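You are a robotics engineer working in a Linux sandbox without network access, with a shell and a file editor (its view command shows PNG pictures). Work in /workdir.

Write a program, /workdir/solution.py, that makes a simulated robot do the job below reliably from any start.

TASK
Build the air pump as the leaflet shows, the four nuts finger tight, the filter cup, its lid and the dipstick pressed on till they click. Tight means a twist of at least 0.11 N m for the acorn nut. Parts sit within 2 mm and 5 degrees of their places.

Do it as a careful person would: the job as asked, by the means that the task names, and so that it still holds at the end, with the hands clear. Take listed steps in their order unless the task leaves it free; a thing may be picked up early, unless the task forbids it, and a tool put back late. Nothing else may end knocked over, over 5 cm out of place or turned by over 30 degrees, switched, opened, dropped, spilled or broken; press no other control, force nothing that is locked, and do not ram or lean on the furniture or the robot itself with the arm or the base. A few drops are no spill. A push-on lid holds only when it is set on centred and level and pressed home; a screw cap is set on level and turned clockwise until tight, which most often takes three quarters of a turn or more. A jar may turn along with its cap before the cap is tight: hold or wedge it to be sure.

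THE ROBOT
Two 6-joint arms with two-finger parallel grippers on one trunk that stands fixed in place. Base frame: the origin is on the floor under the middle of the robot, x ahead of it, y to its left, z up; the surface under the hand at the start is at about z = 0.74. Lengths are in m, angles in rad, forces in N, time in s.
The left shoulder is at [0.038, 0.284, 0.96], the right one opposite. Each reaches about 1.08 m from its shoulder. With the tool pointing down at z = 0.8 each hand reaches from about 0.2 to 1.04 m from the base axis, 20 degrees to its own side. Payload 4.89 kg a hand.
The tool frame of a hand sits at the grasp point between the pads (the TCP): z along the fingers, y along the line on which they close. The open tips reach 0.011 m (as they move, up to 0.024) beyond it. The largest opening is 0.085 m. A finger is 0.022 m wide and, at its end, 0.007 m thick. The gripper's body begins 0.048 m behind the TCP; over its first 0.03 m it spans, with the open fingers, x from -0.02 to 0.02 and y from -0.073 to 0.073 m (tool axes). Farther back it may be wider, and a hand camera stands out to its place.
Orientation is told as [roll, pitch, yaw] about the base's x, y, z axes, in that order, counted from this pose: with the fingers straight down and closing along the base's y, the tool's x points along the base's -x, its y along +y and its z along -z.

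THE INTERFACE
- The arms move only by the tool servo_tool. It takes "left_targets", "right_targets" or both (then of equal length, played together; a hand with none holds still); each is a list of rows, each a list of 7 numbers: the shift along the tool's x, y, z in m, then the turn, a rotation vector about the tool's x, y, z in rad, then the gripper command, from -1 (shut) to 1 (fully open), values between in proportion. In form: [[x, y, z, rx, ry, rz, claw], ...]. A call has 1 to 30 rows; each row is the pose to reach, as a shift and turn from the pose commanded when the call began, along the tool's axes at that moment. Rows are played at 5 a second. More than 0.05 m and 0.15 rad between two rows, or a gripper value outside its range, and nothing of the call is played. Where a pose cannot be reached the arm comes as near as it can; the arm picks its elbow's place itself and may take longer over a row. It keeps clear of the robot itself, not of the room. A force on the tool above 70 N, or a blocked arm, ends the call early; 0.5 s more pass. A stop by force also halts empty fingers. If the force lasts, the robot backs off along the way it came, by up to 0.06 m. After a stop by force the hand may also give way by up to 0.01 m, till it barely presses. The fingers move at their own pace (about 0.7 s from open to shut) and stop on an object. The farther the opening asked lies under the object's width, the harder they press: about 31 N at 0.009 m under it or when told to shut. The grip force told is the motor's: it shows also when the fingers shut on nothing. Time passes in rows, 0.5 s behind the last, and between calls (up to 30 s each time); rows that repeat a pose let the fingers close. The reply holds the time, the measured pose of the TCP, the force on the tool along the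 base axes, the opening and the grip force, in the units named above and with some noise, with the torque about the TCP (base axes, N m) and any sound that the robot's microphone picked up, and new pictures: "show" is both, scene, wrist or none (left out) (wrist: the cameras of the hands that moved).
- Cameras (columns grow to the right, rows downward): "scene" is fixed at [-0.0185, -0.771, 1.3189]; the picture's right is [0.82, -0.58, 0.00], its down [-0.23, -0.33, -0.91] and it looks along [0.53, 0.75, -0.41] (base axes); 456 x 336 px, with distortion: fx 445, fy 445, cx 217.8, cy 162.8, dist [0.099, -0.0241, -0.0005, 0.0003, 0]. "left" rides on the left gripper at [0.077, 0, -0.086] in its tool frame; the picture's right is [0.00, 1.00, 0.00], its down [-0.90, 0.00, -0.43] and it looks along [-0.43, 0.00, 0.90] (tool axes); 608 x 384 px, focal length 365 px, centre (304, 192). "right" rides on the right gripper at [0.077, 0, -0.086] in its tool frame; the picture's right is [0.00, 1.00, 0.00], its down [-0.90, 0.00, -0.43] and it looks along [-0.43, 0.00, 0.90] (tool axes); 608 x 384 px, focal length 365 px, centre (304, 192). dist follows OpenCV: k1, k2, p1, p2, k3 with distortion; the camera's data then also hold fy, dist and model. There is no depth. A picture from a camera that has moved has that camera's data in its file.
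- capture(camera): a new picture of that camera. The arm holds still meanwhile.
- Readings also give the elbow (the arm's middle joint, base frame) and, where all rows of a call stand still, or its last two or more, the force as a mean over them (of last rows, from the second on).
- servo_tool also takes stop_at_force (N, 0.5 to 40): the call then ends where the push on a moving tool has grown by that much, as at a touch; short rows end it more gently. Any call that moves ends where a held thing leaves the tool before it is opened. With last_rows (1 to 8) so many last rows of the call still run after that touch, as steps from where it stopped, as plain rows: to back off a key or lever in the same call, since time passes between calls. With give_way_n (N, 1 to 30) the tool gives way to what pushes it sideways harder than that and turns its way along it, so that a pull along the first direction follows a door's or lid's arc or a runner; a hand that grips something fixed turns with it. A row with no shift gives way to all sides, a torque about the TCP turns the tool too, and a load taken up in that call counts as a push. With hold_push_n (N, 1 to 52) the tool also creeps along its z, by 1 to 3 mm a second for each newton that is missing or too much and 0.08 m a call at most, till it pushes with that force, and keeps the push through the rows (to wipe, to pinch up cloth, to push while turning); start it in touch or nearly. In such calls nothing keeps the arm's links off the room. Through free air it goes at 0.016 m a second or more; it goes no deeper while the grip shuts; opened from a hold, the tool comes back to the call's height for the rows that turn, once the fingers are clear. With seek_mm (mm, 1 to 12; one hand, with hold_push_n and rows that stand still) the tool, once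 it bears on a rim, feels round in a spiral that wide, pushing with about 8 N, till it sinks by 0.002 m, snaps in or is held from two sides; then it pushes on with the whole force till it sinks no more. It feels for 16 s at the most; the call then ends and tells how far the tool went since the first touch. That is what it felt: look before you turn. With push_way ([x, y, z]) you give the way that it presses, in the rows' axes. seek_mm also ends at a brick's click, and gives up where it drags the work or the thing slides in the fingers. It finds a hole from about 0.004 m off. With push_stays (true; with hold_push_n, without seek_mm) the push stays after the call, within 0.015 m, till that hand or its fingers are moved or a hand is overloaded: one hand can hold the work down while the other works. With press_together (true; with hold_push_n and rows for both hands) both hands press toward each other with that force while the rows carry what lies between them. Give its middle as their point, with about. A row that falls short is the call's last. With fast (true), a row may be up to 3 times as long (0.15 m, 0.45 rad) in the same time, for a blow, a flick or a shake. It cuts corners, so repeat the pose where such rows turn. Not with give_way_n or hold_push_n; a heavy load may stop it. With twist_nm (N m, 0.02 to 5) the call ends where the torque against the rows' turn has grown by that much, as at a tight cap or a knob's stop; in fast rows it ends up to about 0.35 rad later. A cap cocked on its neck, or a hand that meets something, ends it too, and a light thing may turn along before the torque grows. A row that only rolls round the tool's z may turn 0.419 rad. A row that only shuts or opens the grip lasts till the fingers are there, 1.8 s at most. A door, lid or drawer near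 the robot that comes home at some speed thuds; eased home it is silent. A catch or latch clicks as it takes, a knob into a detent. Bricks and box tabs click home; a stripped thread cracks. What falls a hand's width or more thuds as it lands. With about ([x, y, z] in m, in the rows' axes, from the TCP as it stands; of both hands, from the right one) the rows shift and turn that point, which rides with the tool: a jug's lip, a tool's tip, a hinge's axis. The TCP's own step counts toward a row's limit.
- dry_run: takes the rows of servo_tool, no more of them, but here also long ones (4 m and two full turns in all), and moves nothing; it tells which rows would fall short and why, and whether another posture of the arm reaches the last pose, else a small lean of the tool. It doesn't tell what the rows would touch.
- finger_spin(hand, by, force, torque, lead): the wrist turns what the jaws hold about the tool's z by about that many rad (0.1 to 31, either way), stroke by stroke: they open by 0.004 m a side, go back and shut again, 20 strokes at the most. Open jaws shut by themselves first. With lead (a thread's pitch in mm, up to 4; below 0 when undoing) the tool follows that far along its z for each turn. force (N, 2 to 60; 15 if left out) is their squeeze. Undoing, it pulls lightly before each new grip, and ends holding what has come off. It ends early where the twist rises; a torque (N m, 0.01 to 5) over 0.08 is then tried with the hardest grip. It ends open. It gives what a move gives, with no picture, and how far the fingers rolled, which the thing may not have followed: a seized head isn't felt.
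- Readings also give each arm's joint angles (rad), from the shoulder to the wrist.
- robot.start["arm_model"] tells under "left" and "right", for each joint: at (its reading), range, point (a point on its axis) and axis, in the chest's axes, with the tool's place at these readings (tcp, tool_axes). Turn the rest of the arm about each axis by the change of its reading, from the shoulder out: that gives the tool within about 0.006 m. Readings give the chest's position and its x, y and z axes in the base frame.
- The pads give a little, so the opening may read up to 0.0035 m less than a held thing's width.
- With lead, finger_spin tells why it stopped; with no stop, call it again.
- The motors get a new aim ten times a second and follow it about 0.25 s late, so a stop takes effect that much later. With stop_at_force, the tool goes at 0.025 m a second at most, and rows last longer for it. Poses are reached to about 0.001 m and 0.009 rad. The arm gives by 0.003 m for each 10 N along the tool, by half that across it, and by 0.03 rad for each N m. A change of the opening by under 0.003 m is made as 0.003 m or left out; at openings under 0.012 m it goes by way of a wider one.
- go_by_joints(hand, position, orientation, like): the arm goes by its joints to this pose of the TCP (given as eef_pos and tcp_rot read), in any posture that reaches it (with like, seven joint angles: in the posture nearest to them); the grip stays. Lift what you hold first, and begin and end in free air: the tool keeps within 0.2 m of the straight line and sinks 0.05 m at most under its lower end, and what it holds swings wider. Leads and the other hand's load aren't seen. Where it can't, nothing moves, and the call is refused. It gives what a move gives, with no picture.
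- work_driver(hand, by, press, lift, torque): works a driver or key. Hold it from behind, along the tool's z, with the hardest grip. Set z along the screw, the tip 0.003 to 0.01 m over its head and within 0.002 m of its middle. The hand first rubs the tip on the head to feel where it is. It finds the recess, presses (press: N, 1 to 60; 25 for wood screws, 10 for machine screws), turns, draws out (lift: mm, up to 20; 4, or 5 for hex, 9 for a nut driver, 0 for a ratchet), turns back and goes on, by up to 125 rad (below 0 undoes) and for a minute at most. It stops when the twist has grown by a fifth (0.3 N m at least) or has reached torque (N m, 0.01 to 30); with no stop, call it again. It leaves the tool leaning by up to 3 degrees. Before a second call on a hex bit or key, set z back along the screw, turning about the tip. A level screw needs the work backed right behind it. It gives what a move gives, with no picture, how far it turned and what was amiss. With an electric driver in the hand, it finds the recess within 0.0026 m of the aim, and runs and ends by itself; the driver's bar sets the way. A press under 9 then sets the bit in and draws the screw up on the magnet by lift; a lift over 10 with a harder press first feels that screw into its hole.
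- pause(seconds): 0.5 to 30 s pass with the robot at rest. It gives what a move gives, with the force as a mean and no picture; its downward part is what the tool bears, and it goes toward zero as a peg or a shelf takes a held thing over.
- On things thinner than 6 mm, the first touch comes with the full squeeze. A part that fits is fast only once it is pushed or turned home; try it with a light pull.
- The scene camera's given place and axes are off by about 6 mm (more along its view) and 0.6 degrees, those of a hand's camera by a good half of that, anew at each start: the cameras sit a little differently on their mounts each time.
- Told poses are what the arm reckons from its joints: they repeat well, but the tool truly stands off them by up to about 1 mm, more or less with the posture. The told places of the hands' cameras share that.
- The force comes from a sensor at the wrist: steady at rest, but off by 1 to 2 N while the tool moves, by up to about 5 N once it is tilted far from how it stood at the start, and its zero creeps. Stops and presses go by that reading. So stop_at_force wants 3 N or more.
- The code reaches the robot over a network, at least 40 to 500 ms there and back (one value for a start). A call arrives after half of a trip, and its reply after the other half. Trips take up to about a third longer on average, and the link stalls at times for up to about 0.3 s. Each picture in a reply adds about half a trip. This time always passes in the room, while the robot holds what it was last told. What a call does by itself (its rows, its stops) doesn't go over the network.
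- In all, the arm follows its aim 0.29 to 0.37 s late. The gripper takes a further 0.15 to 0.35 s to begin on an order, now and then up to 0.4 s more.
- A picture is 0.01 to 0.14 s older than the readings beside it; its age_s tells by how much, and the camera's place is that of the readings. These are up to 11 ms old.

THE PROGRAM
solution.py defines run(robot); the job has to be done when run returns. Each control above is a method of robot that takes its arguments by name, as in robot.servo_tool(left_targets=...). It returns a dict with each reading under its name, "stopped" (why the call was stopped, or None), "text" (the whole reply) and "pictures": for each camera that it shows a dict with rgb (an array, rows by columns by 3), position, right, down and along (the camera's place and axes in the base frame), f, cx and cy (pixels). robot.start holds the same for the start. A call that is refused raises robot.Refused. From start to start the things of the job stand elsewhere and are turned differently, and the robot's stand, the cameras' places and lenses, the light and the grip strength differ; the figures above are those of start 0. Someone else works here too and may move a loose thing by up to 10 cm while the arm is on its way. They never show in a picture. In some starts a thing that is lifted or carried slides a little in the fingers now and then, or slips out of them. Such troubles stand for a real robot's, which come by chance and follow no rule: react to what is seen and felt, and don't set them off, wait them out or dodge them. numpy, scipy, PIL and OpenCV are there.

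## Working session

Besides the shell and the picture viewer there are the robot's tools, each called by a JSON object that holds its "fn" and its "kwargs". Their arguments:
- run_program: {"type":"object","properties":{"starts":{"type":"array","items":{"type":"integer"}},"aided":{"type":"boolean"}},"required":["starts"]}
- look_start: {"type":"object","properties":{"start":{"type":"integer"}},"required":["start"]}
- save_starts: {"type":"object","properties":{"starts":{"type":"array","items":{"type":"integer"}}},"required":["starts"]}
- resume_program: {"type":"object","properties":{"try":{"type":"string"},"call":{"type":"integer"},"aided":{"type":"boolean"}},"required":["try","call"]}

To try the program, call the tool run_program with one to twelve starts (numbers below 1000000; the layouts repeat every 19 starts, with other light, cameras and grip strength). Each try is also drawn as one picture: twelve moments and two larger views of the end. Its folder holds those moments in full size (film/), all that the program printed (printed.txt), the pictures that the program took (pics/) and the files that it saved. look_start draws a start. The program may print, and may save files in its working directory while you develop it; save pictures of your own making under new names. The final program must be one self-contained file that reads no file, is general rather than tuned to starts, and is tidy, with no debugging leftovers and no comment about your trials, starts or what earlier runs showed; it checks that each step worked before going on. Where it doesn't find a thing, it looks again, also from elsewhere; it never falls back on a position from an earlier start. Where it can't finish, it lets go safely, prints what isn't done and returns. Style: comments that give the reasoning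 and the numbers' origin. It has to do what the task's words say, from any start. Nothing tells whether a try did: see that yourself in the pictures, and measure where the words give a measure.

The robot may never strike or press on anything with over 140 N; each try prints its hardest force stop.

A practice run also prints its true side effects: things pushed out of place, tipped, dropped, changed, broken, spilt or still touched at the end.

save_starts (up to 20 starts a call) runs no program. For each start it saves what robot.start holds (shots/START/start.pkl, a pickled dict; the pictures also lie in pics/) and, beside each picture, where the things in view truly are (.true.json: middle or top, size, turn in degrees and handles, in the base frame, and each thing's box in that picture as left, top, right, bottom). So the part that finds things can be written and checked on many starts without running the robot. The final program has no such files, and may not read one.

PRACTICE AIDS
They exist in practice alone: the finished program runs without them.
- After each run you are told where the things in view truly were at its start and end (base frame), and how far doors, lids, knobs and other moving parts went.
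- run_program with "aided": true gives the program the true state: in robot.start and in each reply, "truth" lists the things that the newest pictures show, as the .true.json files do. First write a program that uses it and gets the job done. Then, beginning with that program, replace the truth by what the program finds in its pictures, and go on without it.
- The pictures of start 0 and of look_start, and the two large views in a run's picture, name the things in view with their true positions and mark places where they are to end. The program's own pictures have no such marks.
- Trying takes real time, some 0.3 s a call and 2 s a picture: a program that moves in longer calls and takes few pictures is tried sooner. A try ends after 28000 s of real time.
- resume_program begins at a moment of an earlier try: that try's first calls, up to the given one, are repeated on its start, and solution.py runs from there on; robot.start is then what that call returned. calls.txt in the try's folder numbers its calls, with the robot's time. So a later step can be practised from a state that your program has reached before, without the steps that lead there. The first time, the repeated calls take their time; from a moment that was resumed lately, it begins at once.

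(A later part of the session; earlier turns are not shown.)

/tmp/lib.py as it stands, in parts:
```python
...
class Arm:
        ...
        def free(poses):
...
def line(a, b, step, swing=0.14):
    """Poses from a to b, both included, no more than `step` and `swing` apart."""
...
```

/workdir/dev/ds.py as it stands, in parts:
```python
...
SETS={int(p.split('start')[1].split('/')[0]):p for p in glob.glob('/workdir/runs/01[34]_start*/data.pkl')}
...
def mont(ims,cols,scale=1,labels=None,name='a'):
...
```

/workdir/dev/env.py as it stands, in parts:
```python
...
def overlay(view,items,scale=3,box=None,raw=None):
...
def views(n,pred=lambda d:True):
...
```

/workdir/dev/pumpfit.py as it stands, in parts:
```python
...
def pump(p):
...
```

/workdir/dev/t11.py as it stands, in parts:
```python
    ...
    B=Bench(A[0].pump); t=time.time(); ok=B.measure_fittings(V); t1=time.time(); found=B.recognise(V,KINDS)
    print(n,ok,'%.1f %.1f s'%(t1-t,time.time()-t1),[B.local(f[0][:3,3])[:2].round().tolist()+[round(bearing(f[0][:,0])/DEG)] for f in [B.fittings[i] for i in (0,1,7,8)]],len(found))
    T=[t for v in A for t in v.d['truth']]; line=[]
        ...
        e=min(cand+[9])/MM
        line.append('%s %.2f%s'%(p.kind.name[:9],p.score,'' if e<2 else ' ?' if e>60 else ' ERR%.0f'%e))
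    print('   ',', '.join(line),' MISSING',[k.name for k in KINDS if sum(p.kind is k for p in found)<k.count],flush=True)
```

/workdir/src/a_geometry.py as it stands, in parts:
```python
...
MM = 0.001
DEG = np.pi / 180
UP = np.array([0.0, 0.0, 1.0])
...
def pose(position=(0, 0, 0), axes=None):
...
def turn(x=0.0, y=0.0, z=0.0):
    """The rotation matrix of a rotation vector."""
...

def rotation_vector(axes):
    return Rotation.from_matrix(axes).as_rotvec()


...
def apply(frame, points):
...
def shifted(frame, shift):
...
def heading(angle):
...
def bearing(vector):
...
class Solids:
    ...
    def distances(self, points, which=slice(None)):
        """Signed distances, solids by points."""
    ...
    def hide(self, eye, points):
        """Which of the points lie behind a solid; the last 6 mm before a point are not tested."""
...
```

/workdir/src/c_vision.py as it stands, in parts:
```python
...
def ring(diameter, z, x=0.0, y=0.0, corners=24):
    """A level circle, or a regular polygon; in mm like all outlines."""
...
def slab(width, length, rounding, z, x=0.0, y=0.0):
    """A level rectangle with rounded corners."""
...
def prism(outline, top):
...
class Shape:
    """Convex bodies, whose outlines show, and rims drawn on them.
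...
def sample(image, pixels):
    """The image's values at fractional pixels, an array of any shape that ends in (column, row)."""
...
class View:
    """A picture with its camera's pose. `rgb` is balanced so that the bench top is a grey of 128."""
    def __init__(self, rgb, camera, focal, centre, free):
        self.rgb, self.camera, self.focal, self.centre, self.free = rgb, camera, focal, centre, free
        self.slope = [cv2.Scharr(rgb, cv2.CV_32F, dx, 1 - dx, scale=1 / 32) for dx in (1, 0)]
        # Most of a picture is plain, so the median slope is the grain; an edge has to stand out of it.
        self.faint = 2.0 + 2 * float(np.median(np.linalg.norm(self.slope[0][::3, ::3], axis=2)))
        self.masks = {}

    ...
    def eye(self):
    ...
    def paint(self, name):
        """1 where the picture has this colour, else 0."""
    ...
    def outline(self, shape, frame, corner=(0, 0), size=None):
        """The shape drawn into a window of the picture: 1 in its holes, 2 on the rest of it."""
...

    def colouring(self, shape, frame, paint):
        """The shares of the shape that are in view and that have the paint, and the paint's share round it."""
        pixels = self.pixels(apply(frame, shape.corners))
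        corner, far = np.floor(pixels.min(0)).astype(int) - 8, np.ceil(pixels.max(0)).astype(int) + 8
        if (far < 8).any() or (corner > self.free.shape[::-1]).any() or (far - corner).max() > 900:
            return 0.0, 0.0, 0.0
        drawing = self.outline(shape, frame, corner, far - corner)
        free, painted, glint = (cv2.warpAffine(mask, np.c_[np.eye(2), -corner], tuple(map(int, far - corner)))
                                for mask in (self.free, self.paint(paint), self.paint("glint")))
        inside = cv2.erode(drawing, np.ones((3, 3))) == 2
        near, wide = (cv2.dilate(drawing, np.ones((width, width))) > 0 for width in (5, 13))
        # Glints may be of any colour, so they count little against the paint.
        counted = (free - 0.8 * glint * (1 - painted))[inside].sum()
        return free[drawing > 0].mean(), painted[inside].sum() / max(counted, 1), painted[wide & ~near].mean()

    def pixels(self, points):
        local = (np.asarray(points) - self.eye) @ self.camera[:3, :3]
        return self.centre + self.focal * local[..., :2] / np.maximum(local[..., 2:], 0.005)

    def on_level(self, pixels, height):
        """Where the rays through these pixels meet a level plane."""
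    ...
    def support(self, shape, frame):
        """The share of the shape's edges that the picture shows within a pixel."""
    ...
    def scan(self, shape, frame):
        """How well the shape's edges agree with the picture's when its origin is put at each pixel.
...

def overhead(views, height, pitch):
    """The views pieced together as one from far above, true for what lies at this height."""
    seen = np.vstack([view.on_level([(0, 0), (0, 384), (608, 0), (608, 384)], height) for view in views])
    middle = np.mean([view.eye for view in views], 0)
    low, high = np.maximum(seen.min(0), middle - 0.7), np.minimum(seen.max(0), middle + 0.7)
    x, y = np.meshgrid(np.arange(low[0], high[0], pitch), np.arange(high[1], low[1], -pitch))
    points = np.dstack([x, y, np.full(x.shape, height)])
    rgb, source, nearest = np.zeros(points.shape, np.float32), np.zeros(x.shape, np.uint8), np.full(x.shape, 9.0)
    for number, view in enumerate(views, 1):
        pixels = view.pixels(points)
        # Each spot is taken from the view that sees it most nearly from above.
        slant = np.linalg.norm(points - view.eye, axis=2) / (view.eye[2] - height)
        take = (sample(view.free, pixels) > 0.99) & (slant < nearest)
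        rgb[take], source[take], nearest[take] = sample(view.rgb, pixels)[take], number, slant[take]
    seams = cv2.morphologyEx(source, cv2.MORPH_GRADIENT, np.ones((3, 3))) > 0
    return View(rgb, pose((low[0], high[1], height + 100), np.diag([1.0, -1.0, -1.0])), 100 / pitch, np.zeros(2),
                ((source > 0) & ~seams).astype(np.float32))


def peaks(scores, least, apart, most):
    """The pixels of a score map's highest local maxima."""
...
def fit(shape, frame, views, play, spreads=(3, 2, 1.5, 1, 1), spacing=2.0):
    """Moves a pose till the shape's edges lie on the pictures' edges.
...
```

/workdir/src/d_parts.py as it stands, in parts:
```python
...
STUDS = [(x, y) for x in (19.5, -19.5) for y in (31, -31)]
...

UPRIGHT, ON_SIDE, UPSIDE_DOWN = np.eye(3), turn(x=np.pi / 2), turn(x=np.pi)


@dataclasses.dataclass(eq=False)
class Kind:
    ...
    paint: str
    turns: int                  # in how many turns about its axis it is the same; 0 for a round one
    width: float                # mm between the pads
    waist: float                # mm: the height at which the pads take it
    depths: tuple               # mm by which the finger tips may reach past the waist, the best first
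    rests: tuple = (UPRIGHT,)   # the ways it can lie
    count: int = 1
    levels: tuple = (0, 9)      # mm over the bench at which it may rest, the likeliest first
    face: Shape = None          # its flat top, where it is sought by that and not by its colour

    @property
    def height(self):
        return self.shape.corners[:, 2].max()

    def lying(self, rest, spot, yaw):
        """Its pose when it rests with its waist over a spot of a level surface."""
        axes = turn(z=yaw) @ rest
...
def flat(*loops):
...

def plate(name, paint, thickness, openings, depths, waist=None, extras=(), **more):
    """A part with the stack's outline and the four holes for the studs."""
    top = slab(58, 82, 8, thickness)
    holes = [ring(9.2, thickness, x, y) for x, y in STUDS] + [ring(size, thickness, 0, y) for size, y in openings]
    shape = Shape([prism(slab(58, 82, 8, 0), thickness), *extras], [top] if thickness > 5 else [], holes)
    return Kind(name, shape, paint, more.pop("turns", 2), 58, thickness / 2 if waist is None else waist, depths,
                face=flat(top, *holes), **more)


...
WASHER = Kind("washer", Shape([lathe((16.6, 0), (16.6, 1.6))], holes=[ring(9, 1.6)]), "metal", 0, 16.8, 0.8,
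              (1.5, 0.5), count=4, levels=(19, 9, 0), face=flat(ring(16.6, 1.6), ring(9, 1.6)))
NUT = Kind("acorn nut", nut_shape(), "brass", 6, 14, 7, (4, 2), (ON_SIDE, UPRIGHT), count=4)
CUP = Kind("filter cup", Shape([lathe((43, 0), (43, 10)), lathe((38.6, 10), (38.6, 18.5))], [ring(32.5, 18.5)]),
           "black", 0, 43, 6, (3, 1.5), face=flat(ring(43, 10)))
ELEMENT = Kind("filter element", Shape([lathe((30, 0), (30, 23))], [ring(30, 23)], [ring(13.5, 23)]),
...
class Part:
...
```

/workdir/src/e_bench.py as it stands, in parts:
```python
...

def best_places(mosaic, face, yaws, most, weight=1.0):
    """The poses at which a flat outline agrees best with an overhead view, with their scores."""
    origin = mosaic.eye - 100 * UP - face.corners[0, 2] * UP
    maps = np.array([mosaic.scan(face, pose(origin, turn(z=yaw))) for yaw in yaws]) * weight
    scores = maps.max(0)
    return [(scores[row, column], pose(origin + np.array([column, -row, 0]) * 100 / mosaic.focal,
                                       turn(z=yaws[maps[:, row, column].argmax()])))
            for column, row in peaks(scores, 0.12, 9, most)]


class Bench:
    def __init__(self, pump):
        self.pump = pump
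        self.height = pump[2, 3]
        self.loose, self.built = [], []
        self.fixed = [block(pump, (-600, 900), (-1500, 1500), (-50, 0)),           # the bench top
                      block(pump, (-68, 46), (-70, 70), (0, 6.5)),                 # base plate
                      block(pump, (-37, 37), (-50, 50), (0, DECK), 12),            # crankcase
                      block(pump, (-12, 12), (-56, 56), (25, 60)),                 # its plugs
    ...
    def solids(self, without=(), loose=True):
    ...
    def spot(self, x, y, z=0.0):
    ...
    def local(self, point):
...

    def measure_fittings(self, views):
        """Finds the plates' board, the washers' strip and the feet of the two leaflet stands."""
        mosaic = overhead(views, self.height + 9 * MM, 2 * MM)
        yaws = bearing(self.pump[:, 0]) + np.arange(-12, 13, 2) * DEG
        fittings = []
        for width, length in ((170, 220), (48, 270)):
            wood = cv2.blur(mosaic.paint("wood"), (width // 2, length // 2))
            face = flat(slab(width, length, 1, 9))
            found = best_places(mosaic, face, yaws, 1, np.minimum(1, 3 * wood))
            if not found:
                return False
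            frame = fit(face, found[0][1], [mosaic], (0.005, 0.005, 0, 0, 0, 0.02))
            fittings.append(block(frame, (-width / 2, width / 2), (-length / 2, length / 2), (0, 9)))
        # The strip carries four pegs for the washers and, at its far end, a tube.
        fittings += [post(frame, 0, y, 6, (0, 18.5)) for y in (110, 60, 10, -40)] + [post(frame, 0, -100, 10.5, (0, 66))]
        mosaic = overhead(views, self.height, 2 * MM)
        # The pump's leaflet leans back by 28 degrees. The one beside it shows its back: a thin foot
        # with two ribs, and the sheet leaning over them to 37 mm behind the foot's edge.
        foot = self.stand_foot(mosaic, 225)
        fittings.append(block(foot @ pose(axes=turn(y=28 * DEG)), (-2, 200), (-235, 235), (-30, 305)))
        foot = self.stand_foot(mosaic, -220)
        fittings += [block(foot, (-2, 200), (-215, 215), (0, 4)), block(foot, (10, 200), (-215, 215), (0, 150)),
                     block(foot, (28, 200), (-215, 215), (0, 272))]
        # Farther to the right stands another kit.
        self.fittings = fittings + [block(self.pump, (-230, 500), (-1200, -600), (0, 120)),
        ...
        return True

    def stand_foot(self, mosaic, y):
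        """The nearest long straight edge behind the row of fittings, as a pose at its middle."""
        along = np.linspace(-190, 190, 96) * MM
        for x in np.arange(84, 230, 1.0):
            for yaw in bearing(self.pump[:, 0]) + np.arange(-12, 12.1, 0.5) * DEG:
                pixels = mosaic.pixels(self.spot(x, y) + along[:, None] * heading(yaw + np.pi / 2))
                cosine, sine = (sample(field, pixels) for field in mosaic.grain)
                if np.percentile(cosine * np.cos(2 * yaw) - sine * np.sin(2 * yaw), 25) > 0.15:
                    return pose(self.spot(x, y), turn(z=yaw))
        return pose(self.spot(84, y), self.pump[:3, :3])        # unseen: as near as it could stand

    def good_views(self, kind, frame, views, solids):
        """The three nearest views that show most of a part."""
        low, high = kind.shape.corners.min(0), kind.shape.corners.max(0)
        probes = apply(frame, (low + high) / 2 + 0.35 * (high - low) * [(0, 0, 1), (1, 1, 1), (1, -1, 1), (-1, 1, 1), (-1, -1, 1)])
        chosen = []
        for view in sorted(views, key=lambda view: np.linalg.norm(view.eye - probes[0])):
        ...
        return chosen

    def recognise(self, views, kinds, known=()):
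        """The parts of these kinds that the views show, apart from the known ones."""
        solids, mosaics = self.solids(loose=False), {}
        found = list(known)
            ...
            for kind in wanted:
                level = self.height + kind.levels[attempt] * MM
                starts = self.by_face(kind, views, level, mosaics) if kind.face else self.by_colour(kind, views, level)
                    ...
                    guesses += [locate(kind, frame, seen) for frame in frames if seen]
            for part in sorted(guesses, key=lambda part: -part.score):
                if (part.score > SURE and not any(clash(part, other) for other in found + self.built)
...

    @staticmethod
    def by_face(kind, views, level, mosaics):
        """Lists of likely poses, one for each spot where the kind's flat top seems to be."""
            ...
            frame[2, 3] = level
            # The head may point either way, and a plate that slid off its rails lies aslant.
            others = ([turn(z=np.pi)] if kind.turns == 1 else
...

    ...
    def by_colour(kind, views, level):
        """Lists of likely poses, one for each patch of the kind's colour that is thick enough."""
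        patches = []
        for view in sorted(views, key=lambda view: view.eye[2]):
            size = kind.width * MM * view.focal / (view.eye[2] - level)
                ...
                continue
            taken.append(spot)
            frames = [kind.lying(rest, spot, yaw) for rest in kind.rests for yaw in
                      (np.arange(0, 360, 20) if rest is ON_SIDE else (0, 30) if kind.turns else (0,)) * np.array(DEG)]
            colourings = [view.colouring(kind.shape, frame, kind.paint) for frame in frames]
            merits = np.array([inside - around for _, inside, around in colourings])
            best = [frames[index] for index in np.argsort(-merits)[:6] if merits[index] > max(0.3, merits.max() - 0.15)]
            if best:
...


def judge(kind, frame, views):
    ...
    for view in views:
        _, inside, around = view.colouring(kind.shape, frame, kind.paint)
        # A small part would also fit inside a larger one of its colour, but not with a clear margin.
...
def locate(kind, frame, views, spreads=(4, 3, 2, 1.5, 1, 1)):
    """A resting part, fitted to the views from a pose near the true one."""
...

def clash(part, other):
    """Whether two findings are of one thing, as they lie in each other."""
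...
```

View /workdir/v/a.png

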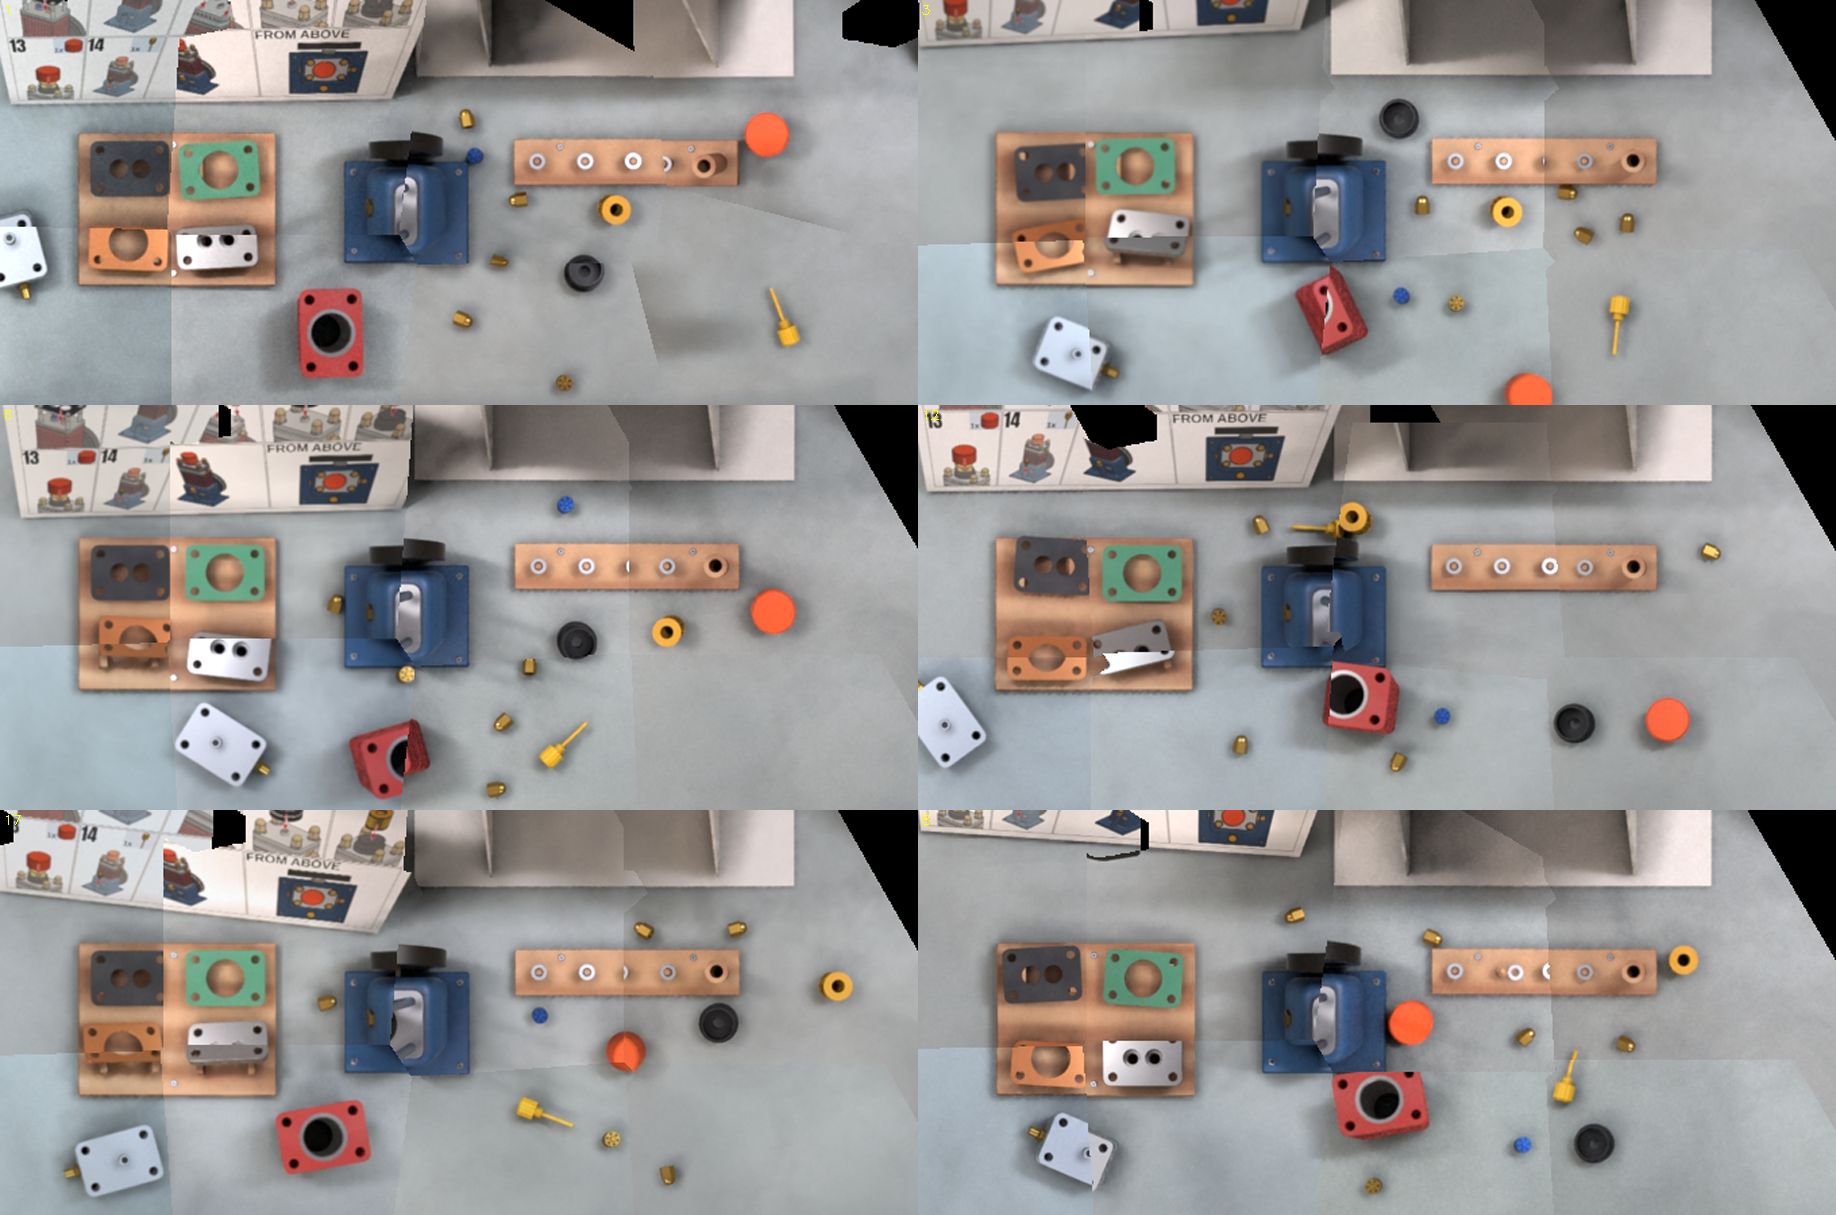

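```bash
cd /workdir/dev; python3 - <<'E'
p='/workdir/src/c_vision.py'; s=open(p).read()
a=s.index('def overhead('); b=s.index('    x, y = np.meshgrid')
s=s[:a]+'''def overhead(views, low, high, height, pitch):
    """The views pieced together as one from far above, true for what lies at this height."""
'''+s[b:]
s=s.replace('''    return View(rgb, pose((low[0], high[1], height + 100), np.diag([1.0, -1.0, -1.0])), 100 / pitch, np.zeros(2),
                ((source > 0) & ~seams).astype(np.float32))''','''    return View(rgb, pose((low[0], high[1], height + FAR), UPSIDE_DOWN), FAR / pitch, np.zeros(2),
                ((source > 0) & ~seams).astype(np.float32))''')
s=s.replace("def overhead(","FAR = 100.0         # from this high there is no perspective to speak of\n\n\ndef overhead(")
s=s.replace("np.linalg.norm(self.slope[0][::3, ::3], axis=2)))","np.linalg.norm(self.slope[0][::3, ::3], axis=2)[free[::3, ::3] > 0]))")
s=s.replace("        self.faint = 2.0 + 2 * float(np.median(np.linalg.norm(self.slope[0][::3, ::3], axis=2)[free[::3, ::3] > 0]))",
"        slopes = np.linalg.norm(self.slope[0][::3, ::3], axis=2)[free[::3, ::3] > 0]\n        self.faint = 2.0 + 2 * float(np.median(np.append(slopes, 1)))")
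open(p,'w').write(s)
p='/workdir/src/d_parts.py'; s=open(p).read()
s=s.replace("UPRIGHT, ON_SIDE, UPSIDE_DOWN = np.eye(3), turn(x=np.pi / 2), turn(x=np.pi)\n\n\n","\n")
s=s.replace("face=flat(top, *holes), **more)","face=PLATE_FACE, **more)")
s=s.replace("def plate(",'''PLATE_FACE = flat(slab(58, 82, 8, 0), *(ring(9.2, 0, x, y) for x, y in STUDS))


def plate(''')
s=s.replace("flat(ring(16.6, 1.6), ring(9, 1.6))","flat(ring(16.6, 0), ring(9, 0))").replace("flat(ring(43, 10))","flat(ring(43, 0))")
s=s.replace("    face: Shape = None          # its flat top, where it is sought by that and not by its colour","    face: Shape = None          # the flat outline by which it is sought, if not by its colour")
open(p,'w').write(s)
p='/workdir/src/a_geometry.py'; s=open(p).read()
s=s.replace('''def rotation_vector(''','''UPRIGHT, ON_SIDE, UPSIDE_DOWN = np.eye(3), turn(x=np.pi / 2), turn(x=np.pi)


def rotation_vector(''')
open(p,'w').write(s)
p='/workdir/src/e_bench.py'; s=open(p).read()
a=s.index('def best_places('); b=s.index('class Bench')
s=s[:a]+'''class Agreement:
    """How well a flat outline agrees with an overhead view at each spot, turned its best way."""

    def __init__(self, mosaic, face, yaws):
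        self.mosaic = mosaic
        maps = np.array([mosaic.scan(face, pose(mosaic.eye - FAR * UP, turn(z=yaw))) for yaw in yaws])
        self.scores, self.yaws = maps.max(0), np.array(yaws)[maps.argmax(0)]

    def best(self, most, weight):
        return [pose(self.mosaic.on_level((column, row), self.mosaic.eye[2] - FAR), turn(z=self.yaws[row, column]))
                for column, row in peaks(self.scores * weight, 0.12, 9, most)]


'''+s[b:]
s=s.replace('''    def measure_fittings(''','''    def overhead(self, views, level, pitch):
        """A view from above of all that the arms can reach of the bench, true for a level in mm."""
        return overhead(views, self.spot(-260, -580), self.spot(260, 560), self.height + level * MM, pitch * MM)

    def measure_fittings(''')
s=s.replace("mosaic = overhead(views, self.height + 9 * MM, 2 * MM)","mosaic = self.overhead(views, 9, 2)").replace("mosaic = overhead(views, self.height, 2 * MM)","mosaic = self.overhead(views, 0, 2)")
s=s.replace('''            face = flat(slab(width, length, 1, 9))
            found = best_places(mosaic, face, yaws, 1, np.minimum(1, 3 * wood))
            if not found:
                return False
            frame = fit(face, found[0][1], [mosaic], (0.005, 0.005, 0, 0, 0, 0.02))
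''','''            face = flat(slab(width, length, 1, 0))
            if fittings:        # the board would hold the strip's outline too
                wood[mosaic.outline(Shape([prism(slab(190, 240, 1, 0), 1)]), frame) > 0] = 0
            found = Agreement(mosaic, face, yaws).best(1, (wood / max(wood.max(), 0.3)) ** 6)
            if not found:
                return False
            frame = shifted(fit(face, found[0], [mosaic], (0.005, 0.005, 0, 0, 0, 0.02)), -9 * MM * UP)
''')
a=s.index('        along = np.linspace(-190'); b=s.index('    def good_views')
s=s[:a]+'''        along = np.linspace(-190, 190, 96)[:, None] * MM
        yaws = bearing(self.pump[:, 0]) + np.arange(-14, 14.1, 0.4) * DEG
        lines = np.array([along * heading(yaw + np.pi / 2) for yaw in yaws])
        for x in np.arange(84, 230, 1.0):
            cosine, sine = (sample(field, mosaic.pixels(self.spot(x, y) + lines)) for field in mosaic.grain)
            scores = np.percentile(cosine * np.cos(2 * yaws[:, None]) - sine * np.sin(2 * yaws[:, None]), 30, axis=1)
            if scores.max() > 0.33:
                return pose(self.spot(x + 2, y), turn(z=yaws[scores.argmax()]))
        return pose(self.spot(84, y), self.pump[:3, :3])        # unseen: as near as it could stand

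'''+s[b:]
a=s.index('                level = self.height + kind.levels'); b=s.index('            for part in sorted(guesses')
s=s[:a]+'''                level = kind.levels[attempt]
                starts = self.by_face(kind, views, level, maps) if kind.face else self.by_colour(kind, views, level)
                for frames in starts:
                    x, y, _ = self.local(frames[0][:3, 3])
                    if not (-260 < x < 230 and abs(y) < 580) or any(clash(Part(kind, frames[0]), part) for part in found):
                        continue
                    seen = self.good_views(kind, frames[0], views, solids)
                    if seen:
                        first = max((locate(kind, frame, seen[:1], (4, 3, 2, 1)) for frame in frames), key=score_of)
                        if first.score > 0.3:
                            guesses.append(locate(kind, first.frame, seen))
'''+s[b:]
s=s.replace("solids, mosaics = self","solids, maps = self").replace("sorted(guesses, key=lambda part: -part.score)","sorted(guesses, key=score_of, reverse=True)")
a=s.index('    @staticmethod\n    def by_face'); b=s.index('            # The head may point')
s=s[:a]+'''    def by_face(self, kind, views, level, maps):
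        """Lists of likely poses, one for each spot where the kind's flat outline seems to be."""
        pitch = 2 if kind.width > 30 else 1
        top = 6 * round((level + kind.shape.bodies[0][:, 2].max() / MM) / 6)
        if (kind.face, top) not in maps:
            yaws = np.arange(0, np.pi, 6 * DEG) if kind.turns else [0.0]
            maps[kind.face, top] = Agreement(self.overhead(views, top, pitch), kind.face, yaws)
        agreement = maps[kind.face, top]
        coloured = cv2.blur(agreement.mosaic.paint(kind.paint), (int(kind.width / pitch),) * 2)
        for frame in agreement.best(3 + kind.count, np.minimum(1, 2.5 * coloured)):
            frame[2, 3] = self.height + level * MM
'''+s[b:]
s=s.replace('''    @staticmethod
    def by_colour(kind, views, level):''','''    def by_colour(self, kind, views, level):''').replace('''        patches = []
''','''        patches, level = [], self.height + level * MM
''')
s=s.replace('''def clash(''','''def score_of(part):
    return part.score


def clash(''')
open(p,'w').write(s)
s=open('t11.py').read()
s=s.replace("[B.local(f[0][:3,3])[:2].round().tolist()+[round(bearing(f[0][:,0])/DEG)] for f in [B.fittings[i] for i in (0,1,7,8)]]","[B.local(f[0][:3,3])[:2].round().tolist()+[round(bearing(f[0][:,0])/DEG)] for f in B.fittings[:2]],[(B.local(f[:3,3])[0].round().item(),round(bearing(f[:,0])/DEG)) for f in [B.stand_foot(B.overhead(V,0,2),y) for y in (225,-220)]]")
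s=s.replace("line.append('%s","if p.score<.7 or 2<e<60: line.append('%s")
open('t11.py','w').write(s)
E
export OMP_NUM_THREADS=1 OPENBLAS_NUM_THREADS=1; (python3 t11.py 1 3 5 6 > o1.txt 2>&1 & python3 t11.py 8 11 12 17 > o2.txt 2>&1; wait); cat o1.txt o2.txt
```

```text
1 True 1.3 11.6 s [[-7.0, 256.0, 0], [45.0, -250.0, 0]] [(107.0, 0), (115.0, -1)] 20
    filter cu 0.69 ?, filter li 0.65 ?, dipstick 0.52 ?  MISSING []
3 True 1.5 11.5 s [[-7.0, 255.0, 0], [45.0, -249.0, 0]] [(176.0, 2), (128.0, -4)] 20
    head gask 0.90 ERR2, valve pla 0.70 ERR3, filter cu 0.67 ?  MISSING []
5 True 1.5 10.1 s [[-8.0, 255.0, 0], [45.0, -250.0, 0]] [(179.0, 7), (108.0, -1)] 20
    valve pla 0.57 ERR3  MISSING []
6 True 1.4 11.3 s [[-8.0, 255.0, 0], [45.0, -249.0, 0]] [(99.0, 1), (134.0, 0)] 19
    acorn nut 0.62  MISSING ['filter cup']
8 True 1.7 11.5 s [[-7.0, 253.0, 0], [44.0, -250.0, 0]] [(182.0, -4), (128.0, 4)] 20
    head gask 0.86 ERR2, cylinder  0.83 ERR3, valve pla 0.74 ERR3, filter li 0.67 ?, acorn nut 0.63 ERR2, filter cu 0.62, dipstick 0.52 ?, washer 0.50 ERR8  MISSING []
11 True 1.4 11.6 s [[-8.0, 256.0, 0], [45.0, -235.0, 0]] [(116.0, -4), (107.0, 0)] 20
    washer 0.95 ERR5, acorn nut 0.65 ERR5, acorn nut 0.56 ?  MISSING []
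12 True 1.3 11.4 s [[-7.0, 255.0, 0], [45.0, -251.0, 0]] [(124.0, -4), (110.0, 0)] 18
    outlet va 0.70, filter cu 0.65, valve pla 0.51 ERR5  MISSING ['filter element', 'dipstick']
17 True 1.4 11.0 s [[-7.0, 256.0, 0], [45.0, -249.0, 0]] [(104.0, -6), (128.0, 5)] 20
    washer 0.92 ERR2, filter li 0.63 ?  MISSING []
```

```bash
cd /workdir/dev; python3 - <<'E'
p='/workdir/src/e_bench.py'; s=open(p).read()
a=s.index('        for x in np.arange(84, 230'); b=s.index('        return pose(self.spot(84, y)')
s=s[:a]+'''
        def edge(x):
            cosine, sine = (sample(field, mosaic.pixels(self.spot(x, y) + lines)) for field in mosaic.grain)
            return cosine * np.cos(2 * yaws[:, None]) - sine * np.sin(2 * yaws[:, None])

        for x in np.arange(84, 230, 1.0):
            # The stand's shadow lies before it, but its soft edge looks much the same 8 mm nearer.
            scores = np.percentile(edge(x) - np.maximum(edge(x - 8), 0), 30, axis=1)
            if scores.max() > 0.3:
                return pose(self.spot(x + 2, y), turn(z=yaws[scores.argmax()]))
'''+s[b:]
open(p,'w').write(s)
E
cat > t13.py <<'E'
from env import *
def setup(n):
    A=views(n); V=[v for v in A if v.d['tag']=='survey']
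    for v in V: v.camera=shifted(v.camera,A[0].pump[:3,3]-v.pump[:3,3])
    B=Bench(A[0].pump); B.measure_fittings(V); return A,V,B
if __name__=='__main__':
    for n in SETS:
        A,V,B=setup(n); o=B.overhead(V,0,2); print(n,[(B.local(f[:3,3])[0].round().item(),round(bearing(f[:,0])/DEG)) for f in [B.stand_foot(o,y) for y in (225,-220)]])
    A,V,B=setup(11); o=B.overhead(V,9,2); ims=[np.rot90(o.rgb*1.3*o.free[...,None]),np.rot90(o.paint('wood')*255)]
    A,V,B=setup(6); S=B.solids()
    for fr in B.by_face(CUP,V,0,{}):
        g=B.good_views(CUP,fr[0],V,S); print(B.local(fr[0][:3,3]),len(g))
        if g:
            p=locate(CUP,fr[0],g[:1]); q=locate(CUP,p.frame,g); print(p.score,q.score,B.local(q.frame[:3,3]),[(v.support(CUP.shape,q.frame),v.colouring(CUP.shape,q.frame,'black')) for v in g]); ims+=[overlay(v,[(CUP.shape,q.frame)],3,80) for v in g[:2]]
            if len(ims)>3: break
    mont(ims,2,1.3)
E
python3 t13.py
```

```text
6 [(99.0, -1), (142.0, 0)]
5 [(179.0, 7), (108.0, 0)]
1 [(107.0, 0), (138.0, 1)]
17 [(105.0, -6), (142.0, 0)]
8 [(182.0, -4), (138.0, -1)]
3 [(177.0, 2), (84.0, 0)]
12 [(127.0, 1), (110.0, 0)]
11 [(116.0, -4), (106.0, 0)]
[ -34.05 -186.03    0.  ] 2
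0.5774013396755848 0.45171181361489554 [ -33.21 -185.12    3.18] [(0.5624645671975796, (np.float32(1.0), np.float32(0.8976234), np.float32(0.0022123894))), (0.3409590600322114, (np.float32(1.0), np.float32(0.78679025), np.float32(0.08152174)))]
```

View /workdir/v/a.png

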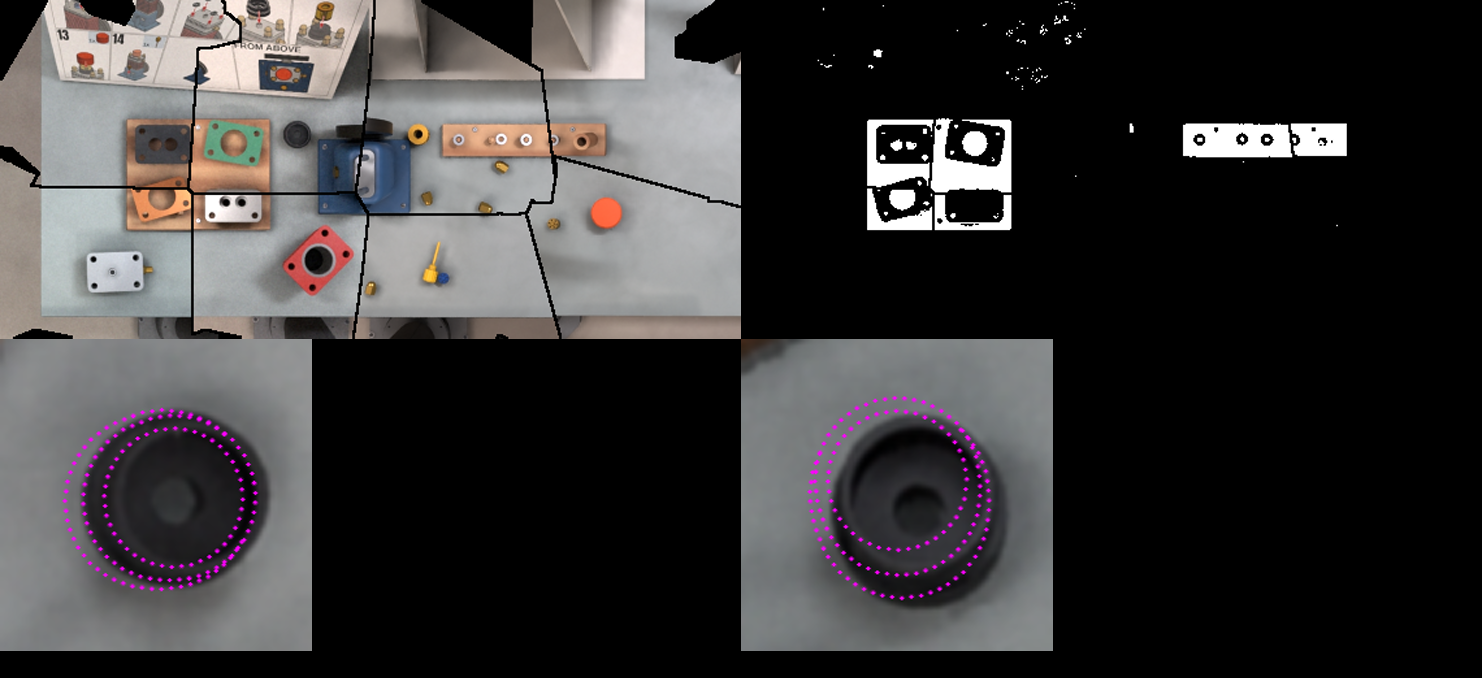

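```bash
cd /workdir/dev; cat > t14.py <<'E'
from t13 import *
for n in (1,3,5,11,12,17):
    A,V,B=setup(n); m=B.overhead(V,0,2)
    for y in (225,-220):
        along = np.linspace(-190, 190, 96)[:, None] * MM; yaws=np.arange(-14,14.1,.4)*DEG
        lines = np.array([along * heading(yaw + np.pi / 2) for yaw in yaws]); o=[]
        for x in np.arange(84,200,4.):
            b=[]
            for d in (0,1,2,3):
                cosine, sine = (sample(f, m.pixels(B.spot(x+d, y) + lines)) for f in m.grain)
                b.append((cosine * np.cos(2 * yaws[:, None]) - sine * np.sin(2 * yaws[:, None])).mean(1).max())
            o.append(int(100*max(b)))
        print(n,y,' '.join('%2d'%k for k in o))
E
python3 t14.py
```

```text
1 225 31 31 30 34 35 63 80 80 57 41 32 23 23 25 25 24 19 14 14 16 21 20 21 30 40 33 47 33 24
1 -220 23 26 26 27 25 29 36 44 43 35 35 36 46 74 79 43 37 31 28 28 27 25 22 19 14  7  0 -1 -1
3 225 27 22 20 20 19 14 11  9  7  8  8 10 13 16 17 21 22 22 22 24 27 33 54 81 82 74 54 45 34
3 -220 23 21 29 36 36 32 27 28 33 41 43 49 54 66 77 44 39 36 31 29 30 30 25 23 17  7 -1 -3 -4
5 225 24 25 28 26 23 22 22 18 14 13 13 15 19 19 19 16 16 19 21 22 26 31 38 70 85 87 75 64 43
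5 -220 22 26 27 28 29 47 55 52 36 37 37 34 49 68 78 47 41 32 29 26 22 18 12  9  6  2 -2 -5 -7
11 225 28 28 27 27 27 29 32 58 79 80 58 42 28 24 19 19 22 24 24 24 17 12 11 20 19 20 22 32 31
11 -220 22 22 24 27 32 38 37 32 32 35 35 33 42 72 78 45 43 33 28 22 21 19 20 19 13  7  0  0  0
12 225 20 22 24 23 27 26 24 31 43 53 71 82 83 62 48 38 27 23 28 28 27 21 14 10  9 15 14 23 22
12 -220 23 28 28 27 29 39 56 57 48 37 37 33 42 66 78 44 39 38 35 25 25 22 18 15 14 10  2  0  0
17 225 42 37 32 36 49 76 83 67 50 41 30 27 28 27 28 26 19 14 13 13 19 22 26 25 28 30 46 44 40
17 -220 20 20 20 19 20 22 22 24 30 37 44 49 55 65 76 44 36 29 26 22 26 26 21 14 11  6  0 -1 -1
```

```bash
cd /workdir/dev; python3 - <<'E'
p='/workdir/src/e_bench.py'; s=open(p).read()
a=s.index('    def stand_foot'); b=s.index('    def good_views')
s=s[:a]+'''    def stand_foot(self, mosaic, y):
        """The clearest long straight edge behind the row of fittings, as a pose at its middle."""
        along = np.linspace(-190, 190, 96)[:, None] * MM
        yaws = bearing(self.pump[:, 0]) + np.arange(-14, 14.1, 0.4) * DEG
        lines = np.array([along * heading(yaw + np.pi / 2) for yaw in yaws])
        feet = []
        for x in range(84, 230):
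            cosine, sine = (sample(field, mosaic.pixels(self.spot(x, y) + lines)).mean(1) for field in mosaic.grain)
            scores = cosine * np.cos(2 * yaws) - sine * np.sin(2 * yaws)
            feet.append((scores.max(), pose(self.spot(x, y), turn(z=yaws[scores.argmax()]))))
        # A printed frame runs just behind the edge, so the nearest of the clear lines counts. If
        # there is none, the stand is taken to be as near as it could stand.
        clear = 0.9 * max(0.6, *(score for score, _ in feet))
        return next((foot for score, foot in feet if score > clear), pose(self.spot(84, y), self.pump[:3, :3]))

'''+s[b:]
s=s.replace("(48, 270)","(48, 250)").replace("for y in (110, 60, 10, -40)","for y in (100, 50, 0, -50)")
a=s.index('            colourings = [view.colouring'); b=s.index('            best = [frames[index]')
s=s[:a]+'''            frames = [view.centred(kind.shape, frame, kind.paint) for frame in frames]
            colourings = [view.colouring(kind.shape, frame, kind.paint) for frame in frames]
            merits = np.array([inside - around for inside, around in colourings])
'''+s[b:]
s=s.replace("_, inside, around = view","inside, around = view")
s=s.replace('''            taken.append(spot)
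''','''            taken.append(spot)
            if solids.distances(spot[None] + 12 * MM * UP).min() < 0 or solids.hide(view.eye, spot + 12 * MM * UP)[0]:
                continue
''').replace("def by_colour(self, kind, views, level):","def by_colour(self, kind, views, level, solids):").replace("starts = self.by_face(kind, views, level, maps) if kind.face else self.by_colour(kind, views, level)","starts = (self.by_face(kind, views, level, maps) if kind.face else\n                          self.by_colour(kind, views, level, solids))")
s=s.replace("np.argsort(-merits)[:6]","np.argsort(-merits)[:5]")
open(p,'w').write(s)
p='/workdir/src/c_vision.py'; s=open(p).read()
a=s.index('    def colouring('); b=s.index('    def pixels(')
s=s[:a]+'''    def window(self, shape, frame, paint):
        """The shape's drawing with 8 pixels round it, and the free, painted and glinting pixels there."""
        pixels = np.clip(self.pixels(apply(frame, shape.corners)), -200, 800)
        corner = np.floor(pixels.min(0)).astype(int) - 8
        size = tuple(map(int, np.ceil(pixels.max(0)) + 8 - corner))
        return self.outline(shape, frame, corner, size), *(
            cv2.warpAffine(mask, np.c_[np.eye(2), -corner], size)
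            for mask in (self.free, self.paint(paint), self.paint("glint")))

    def colouring(self, shape, frame, paint):
        """The paint's share inside a shape and in a margin round it."""
        drawing, free, painted, glint = self.window(shape, frame, paint)
        inside = cv2.erode(drawing, np.ones((3, 3))) == 2
        near, wide = (cv2.dilate(drawing, np.ones((width, width))) > 0 for width in (5, 13))
        # Glints may be of any colour, so they count little against the paint.
        counted = (free - 0.8 * glint * (1 - painted))[inside].sum()
        return painted[inside].sum() / max(counted, 1), painted[wide & ~near].sum() / max((wide & ~near).sum(), 1)

    def centred(self, shape, frame, paint):
        """The pose shifted level, so that the shape lies on the middle of its patch of paint."""
        for _ in range(2):
            drawing, free, painted, glint = self.window(shape, frame, paint)
            patch = np.argwhere((painted > 0) & (cv2.dilate(drawing, np.ones((7, 7))) > 0) | (glint * drawing > 0))
            drawn = np.argwhere(drawing * free == 2)
            if len(patch) and len(drawn):
                pixel = self.pixels(frame[:3, 3]) + (patch.mean(0) - drawn.mean(0))[::-1]
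                frame = pose(self.on_level(pixel, frame[2, 3]), frame[:3, :3])
        return frame

'''+s[b:]
open(p,'w').write(s)
p='/workdir/src/d_parts.py'; s=open(p).read()
s=s.replace(', (3, 1.5), face=flat(ring(43, 0)))',', (3, 1.5))')
open(p,'w').write(s)
E
export OMP_NUM_THREADS=1 OPENBLAS_NUM_THREADS=1; (python3 t11.py 1 3 5 6 > o1.txt 2>&1 & python3 t11.py 8 11 12 17 > o2.txt 2>&1; wait); cat o1.txt o2.txt
```

```text
1 True 1.5 11.7 s [[-7.0, 256.0, 0], [45.0, -245.0, 0]] [(109.0, 0), (139.0, 0)] 20
    filter cu 0.69 ?, filter li 0.65 ?, dipstick 0.54 ?  MISSING []
3 True 1.7 12.4 s [[-7.0, 255.0, 0], [45.0, -245.0, 0]] [(177.0, 2), (140.0, 0)] 20
    head gask 0.90 ERR2, valve pla 0.70 ERR3, filter li 0.69 ?  MISSING []
5 True 1.7 10.2 s [[-8.0, 255.0, 0], [45.0, -245.0, 0]] [(180.0, 7), (140.0, 0)] 20
    valve pla 0.57 ERR3  MISSING []
6 True 1.6 11.7 s [[-8.0, 255.0, 0], [45.0, -245.0, 0]] [(101.0, 0), (140.0, 0)] 20
    acorn nut 0.62, outlet va 0.57 ERR2  MISSING []
8 True 1.6 11.2 s [[-7.0, 253.0, 0], [45.0, -245.0, 0]] [(185.0, -3), (139.0, 0)] 20
    head gask 0.86 ERR2, cylinder  0.83 ERR3, valve pla 0.74 ERR3, filter li 0.67 ?, filter cu 0.65, acorn nut 0.63 ERR2, washer 0.50 ERR8  MISSING []
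11 True 1.7 11.7 s [[-8.0, 256.0, 0], [45.0, -245.0, 0]] [(117.0, -4), (139.0, 0)] 20
    washer 0.95 ERR5, filter cu 0.69 ?  MISSING []
12 True 1.6 11.4 s [[-7.0, 255.0, 0], [45.0, -245.0, 0]] [(129.0, 1), (140.0, 0)] 19
    outlet va 0.69, filter cu 0.68, valve pla 0.51 ERR5  MISSING ['dipstick']
17 True 1.6 10.8 s [[-7.0, 256.0, 0], [45.0, -245.0, 0]] [(107.0, -6), (140.0, 0)] 20
    washer 0.92 ERR2, filter li 0.63 ?  MISSING []
```

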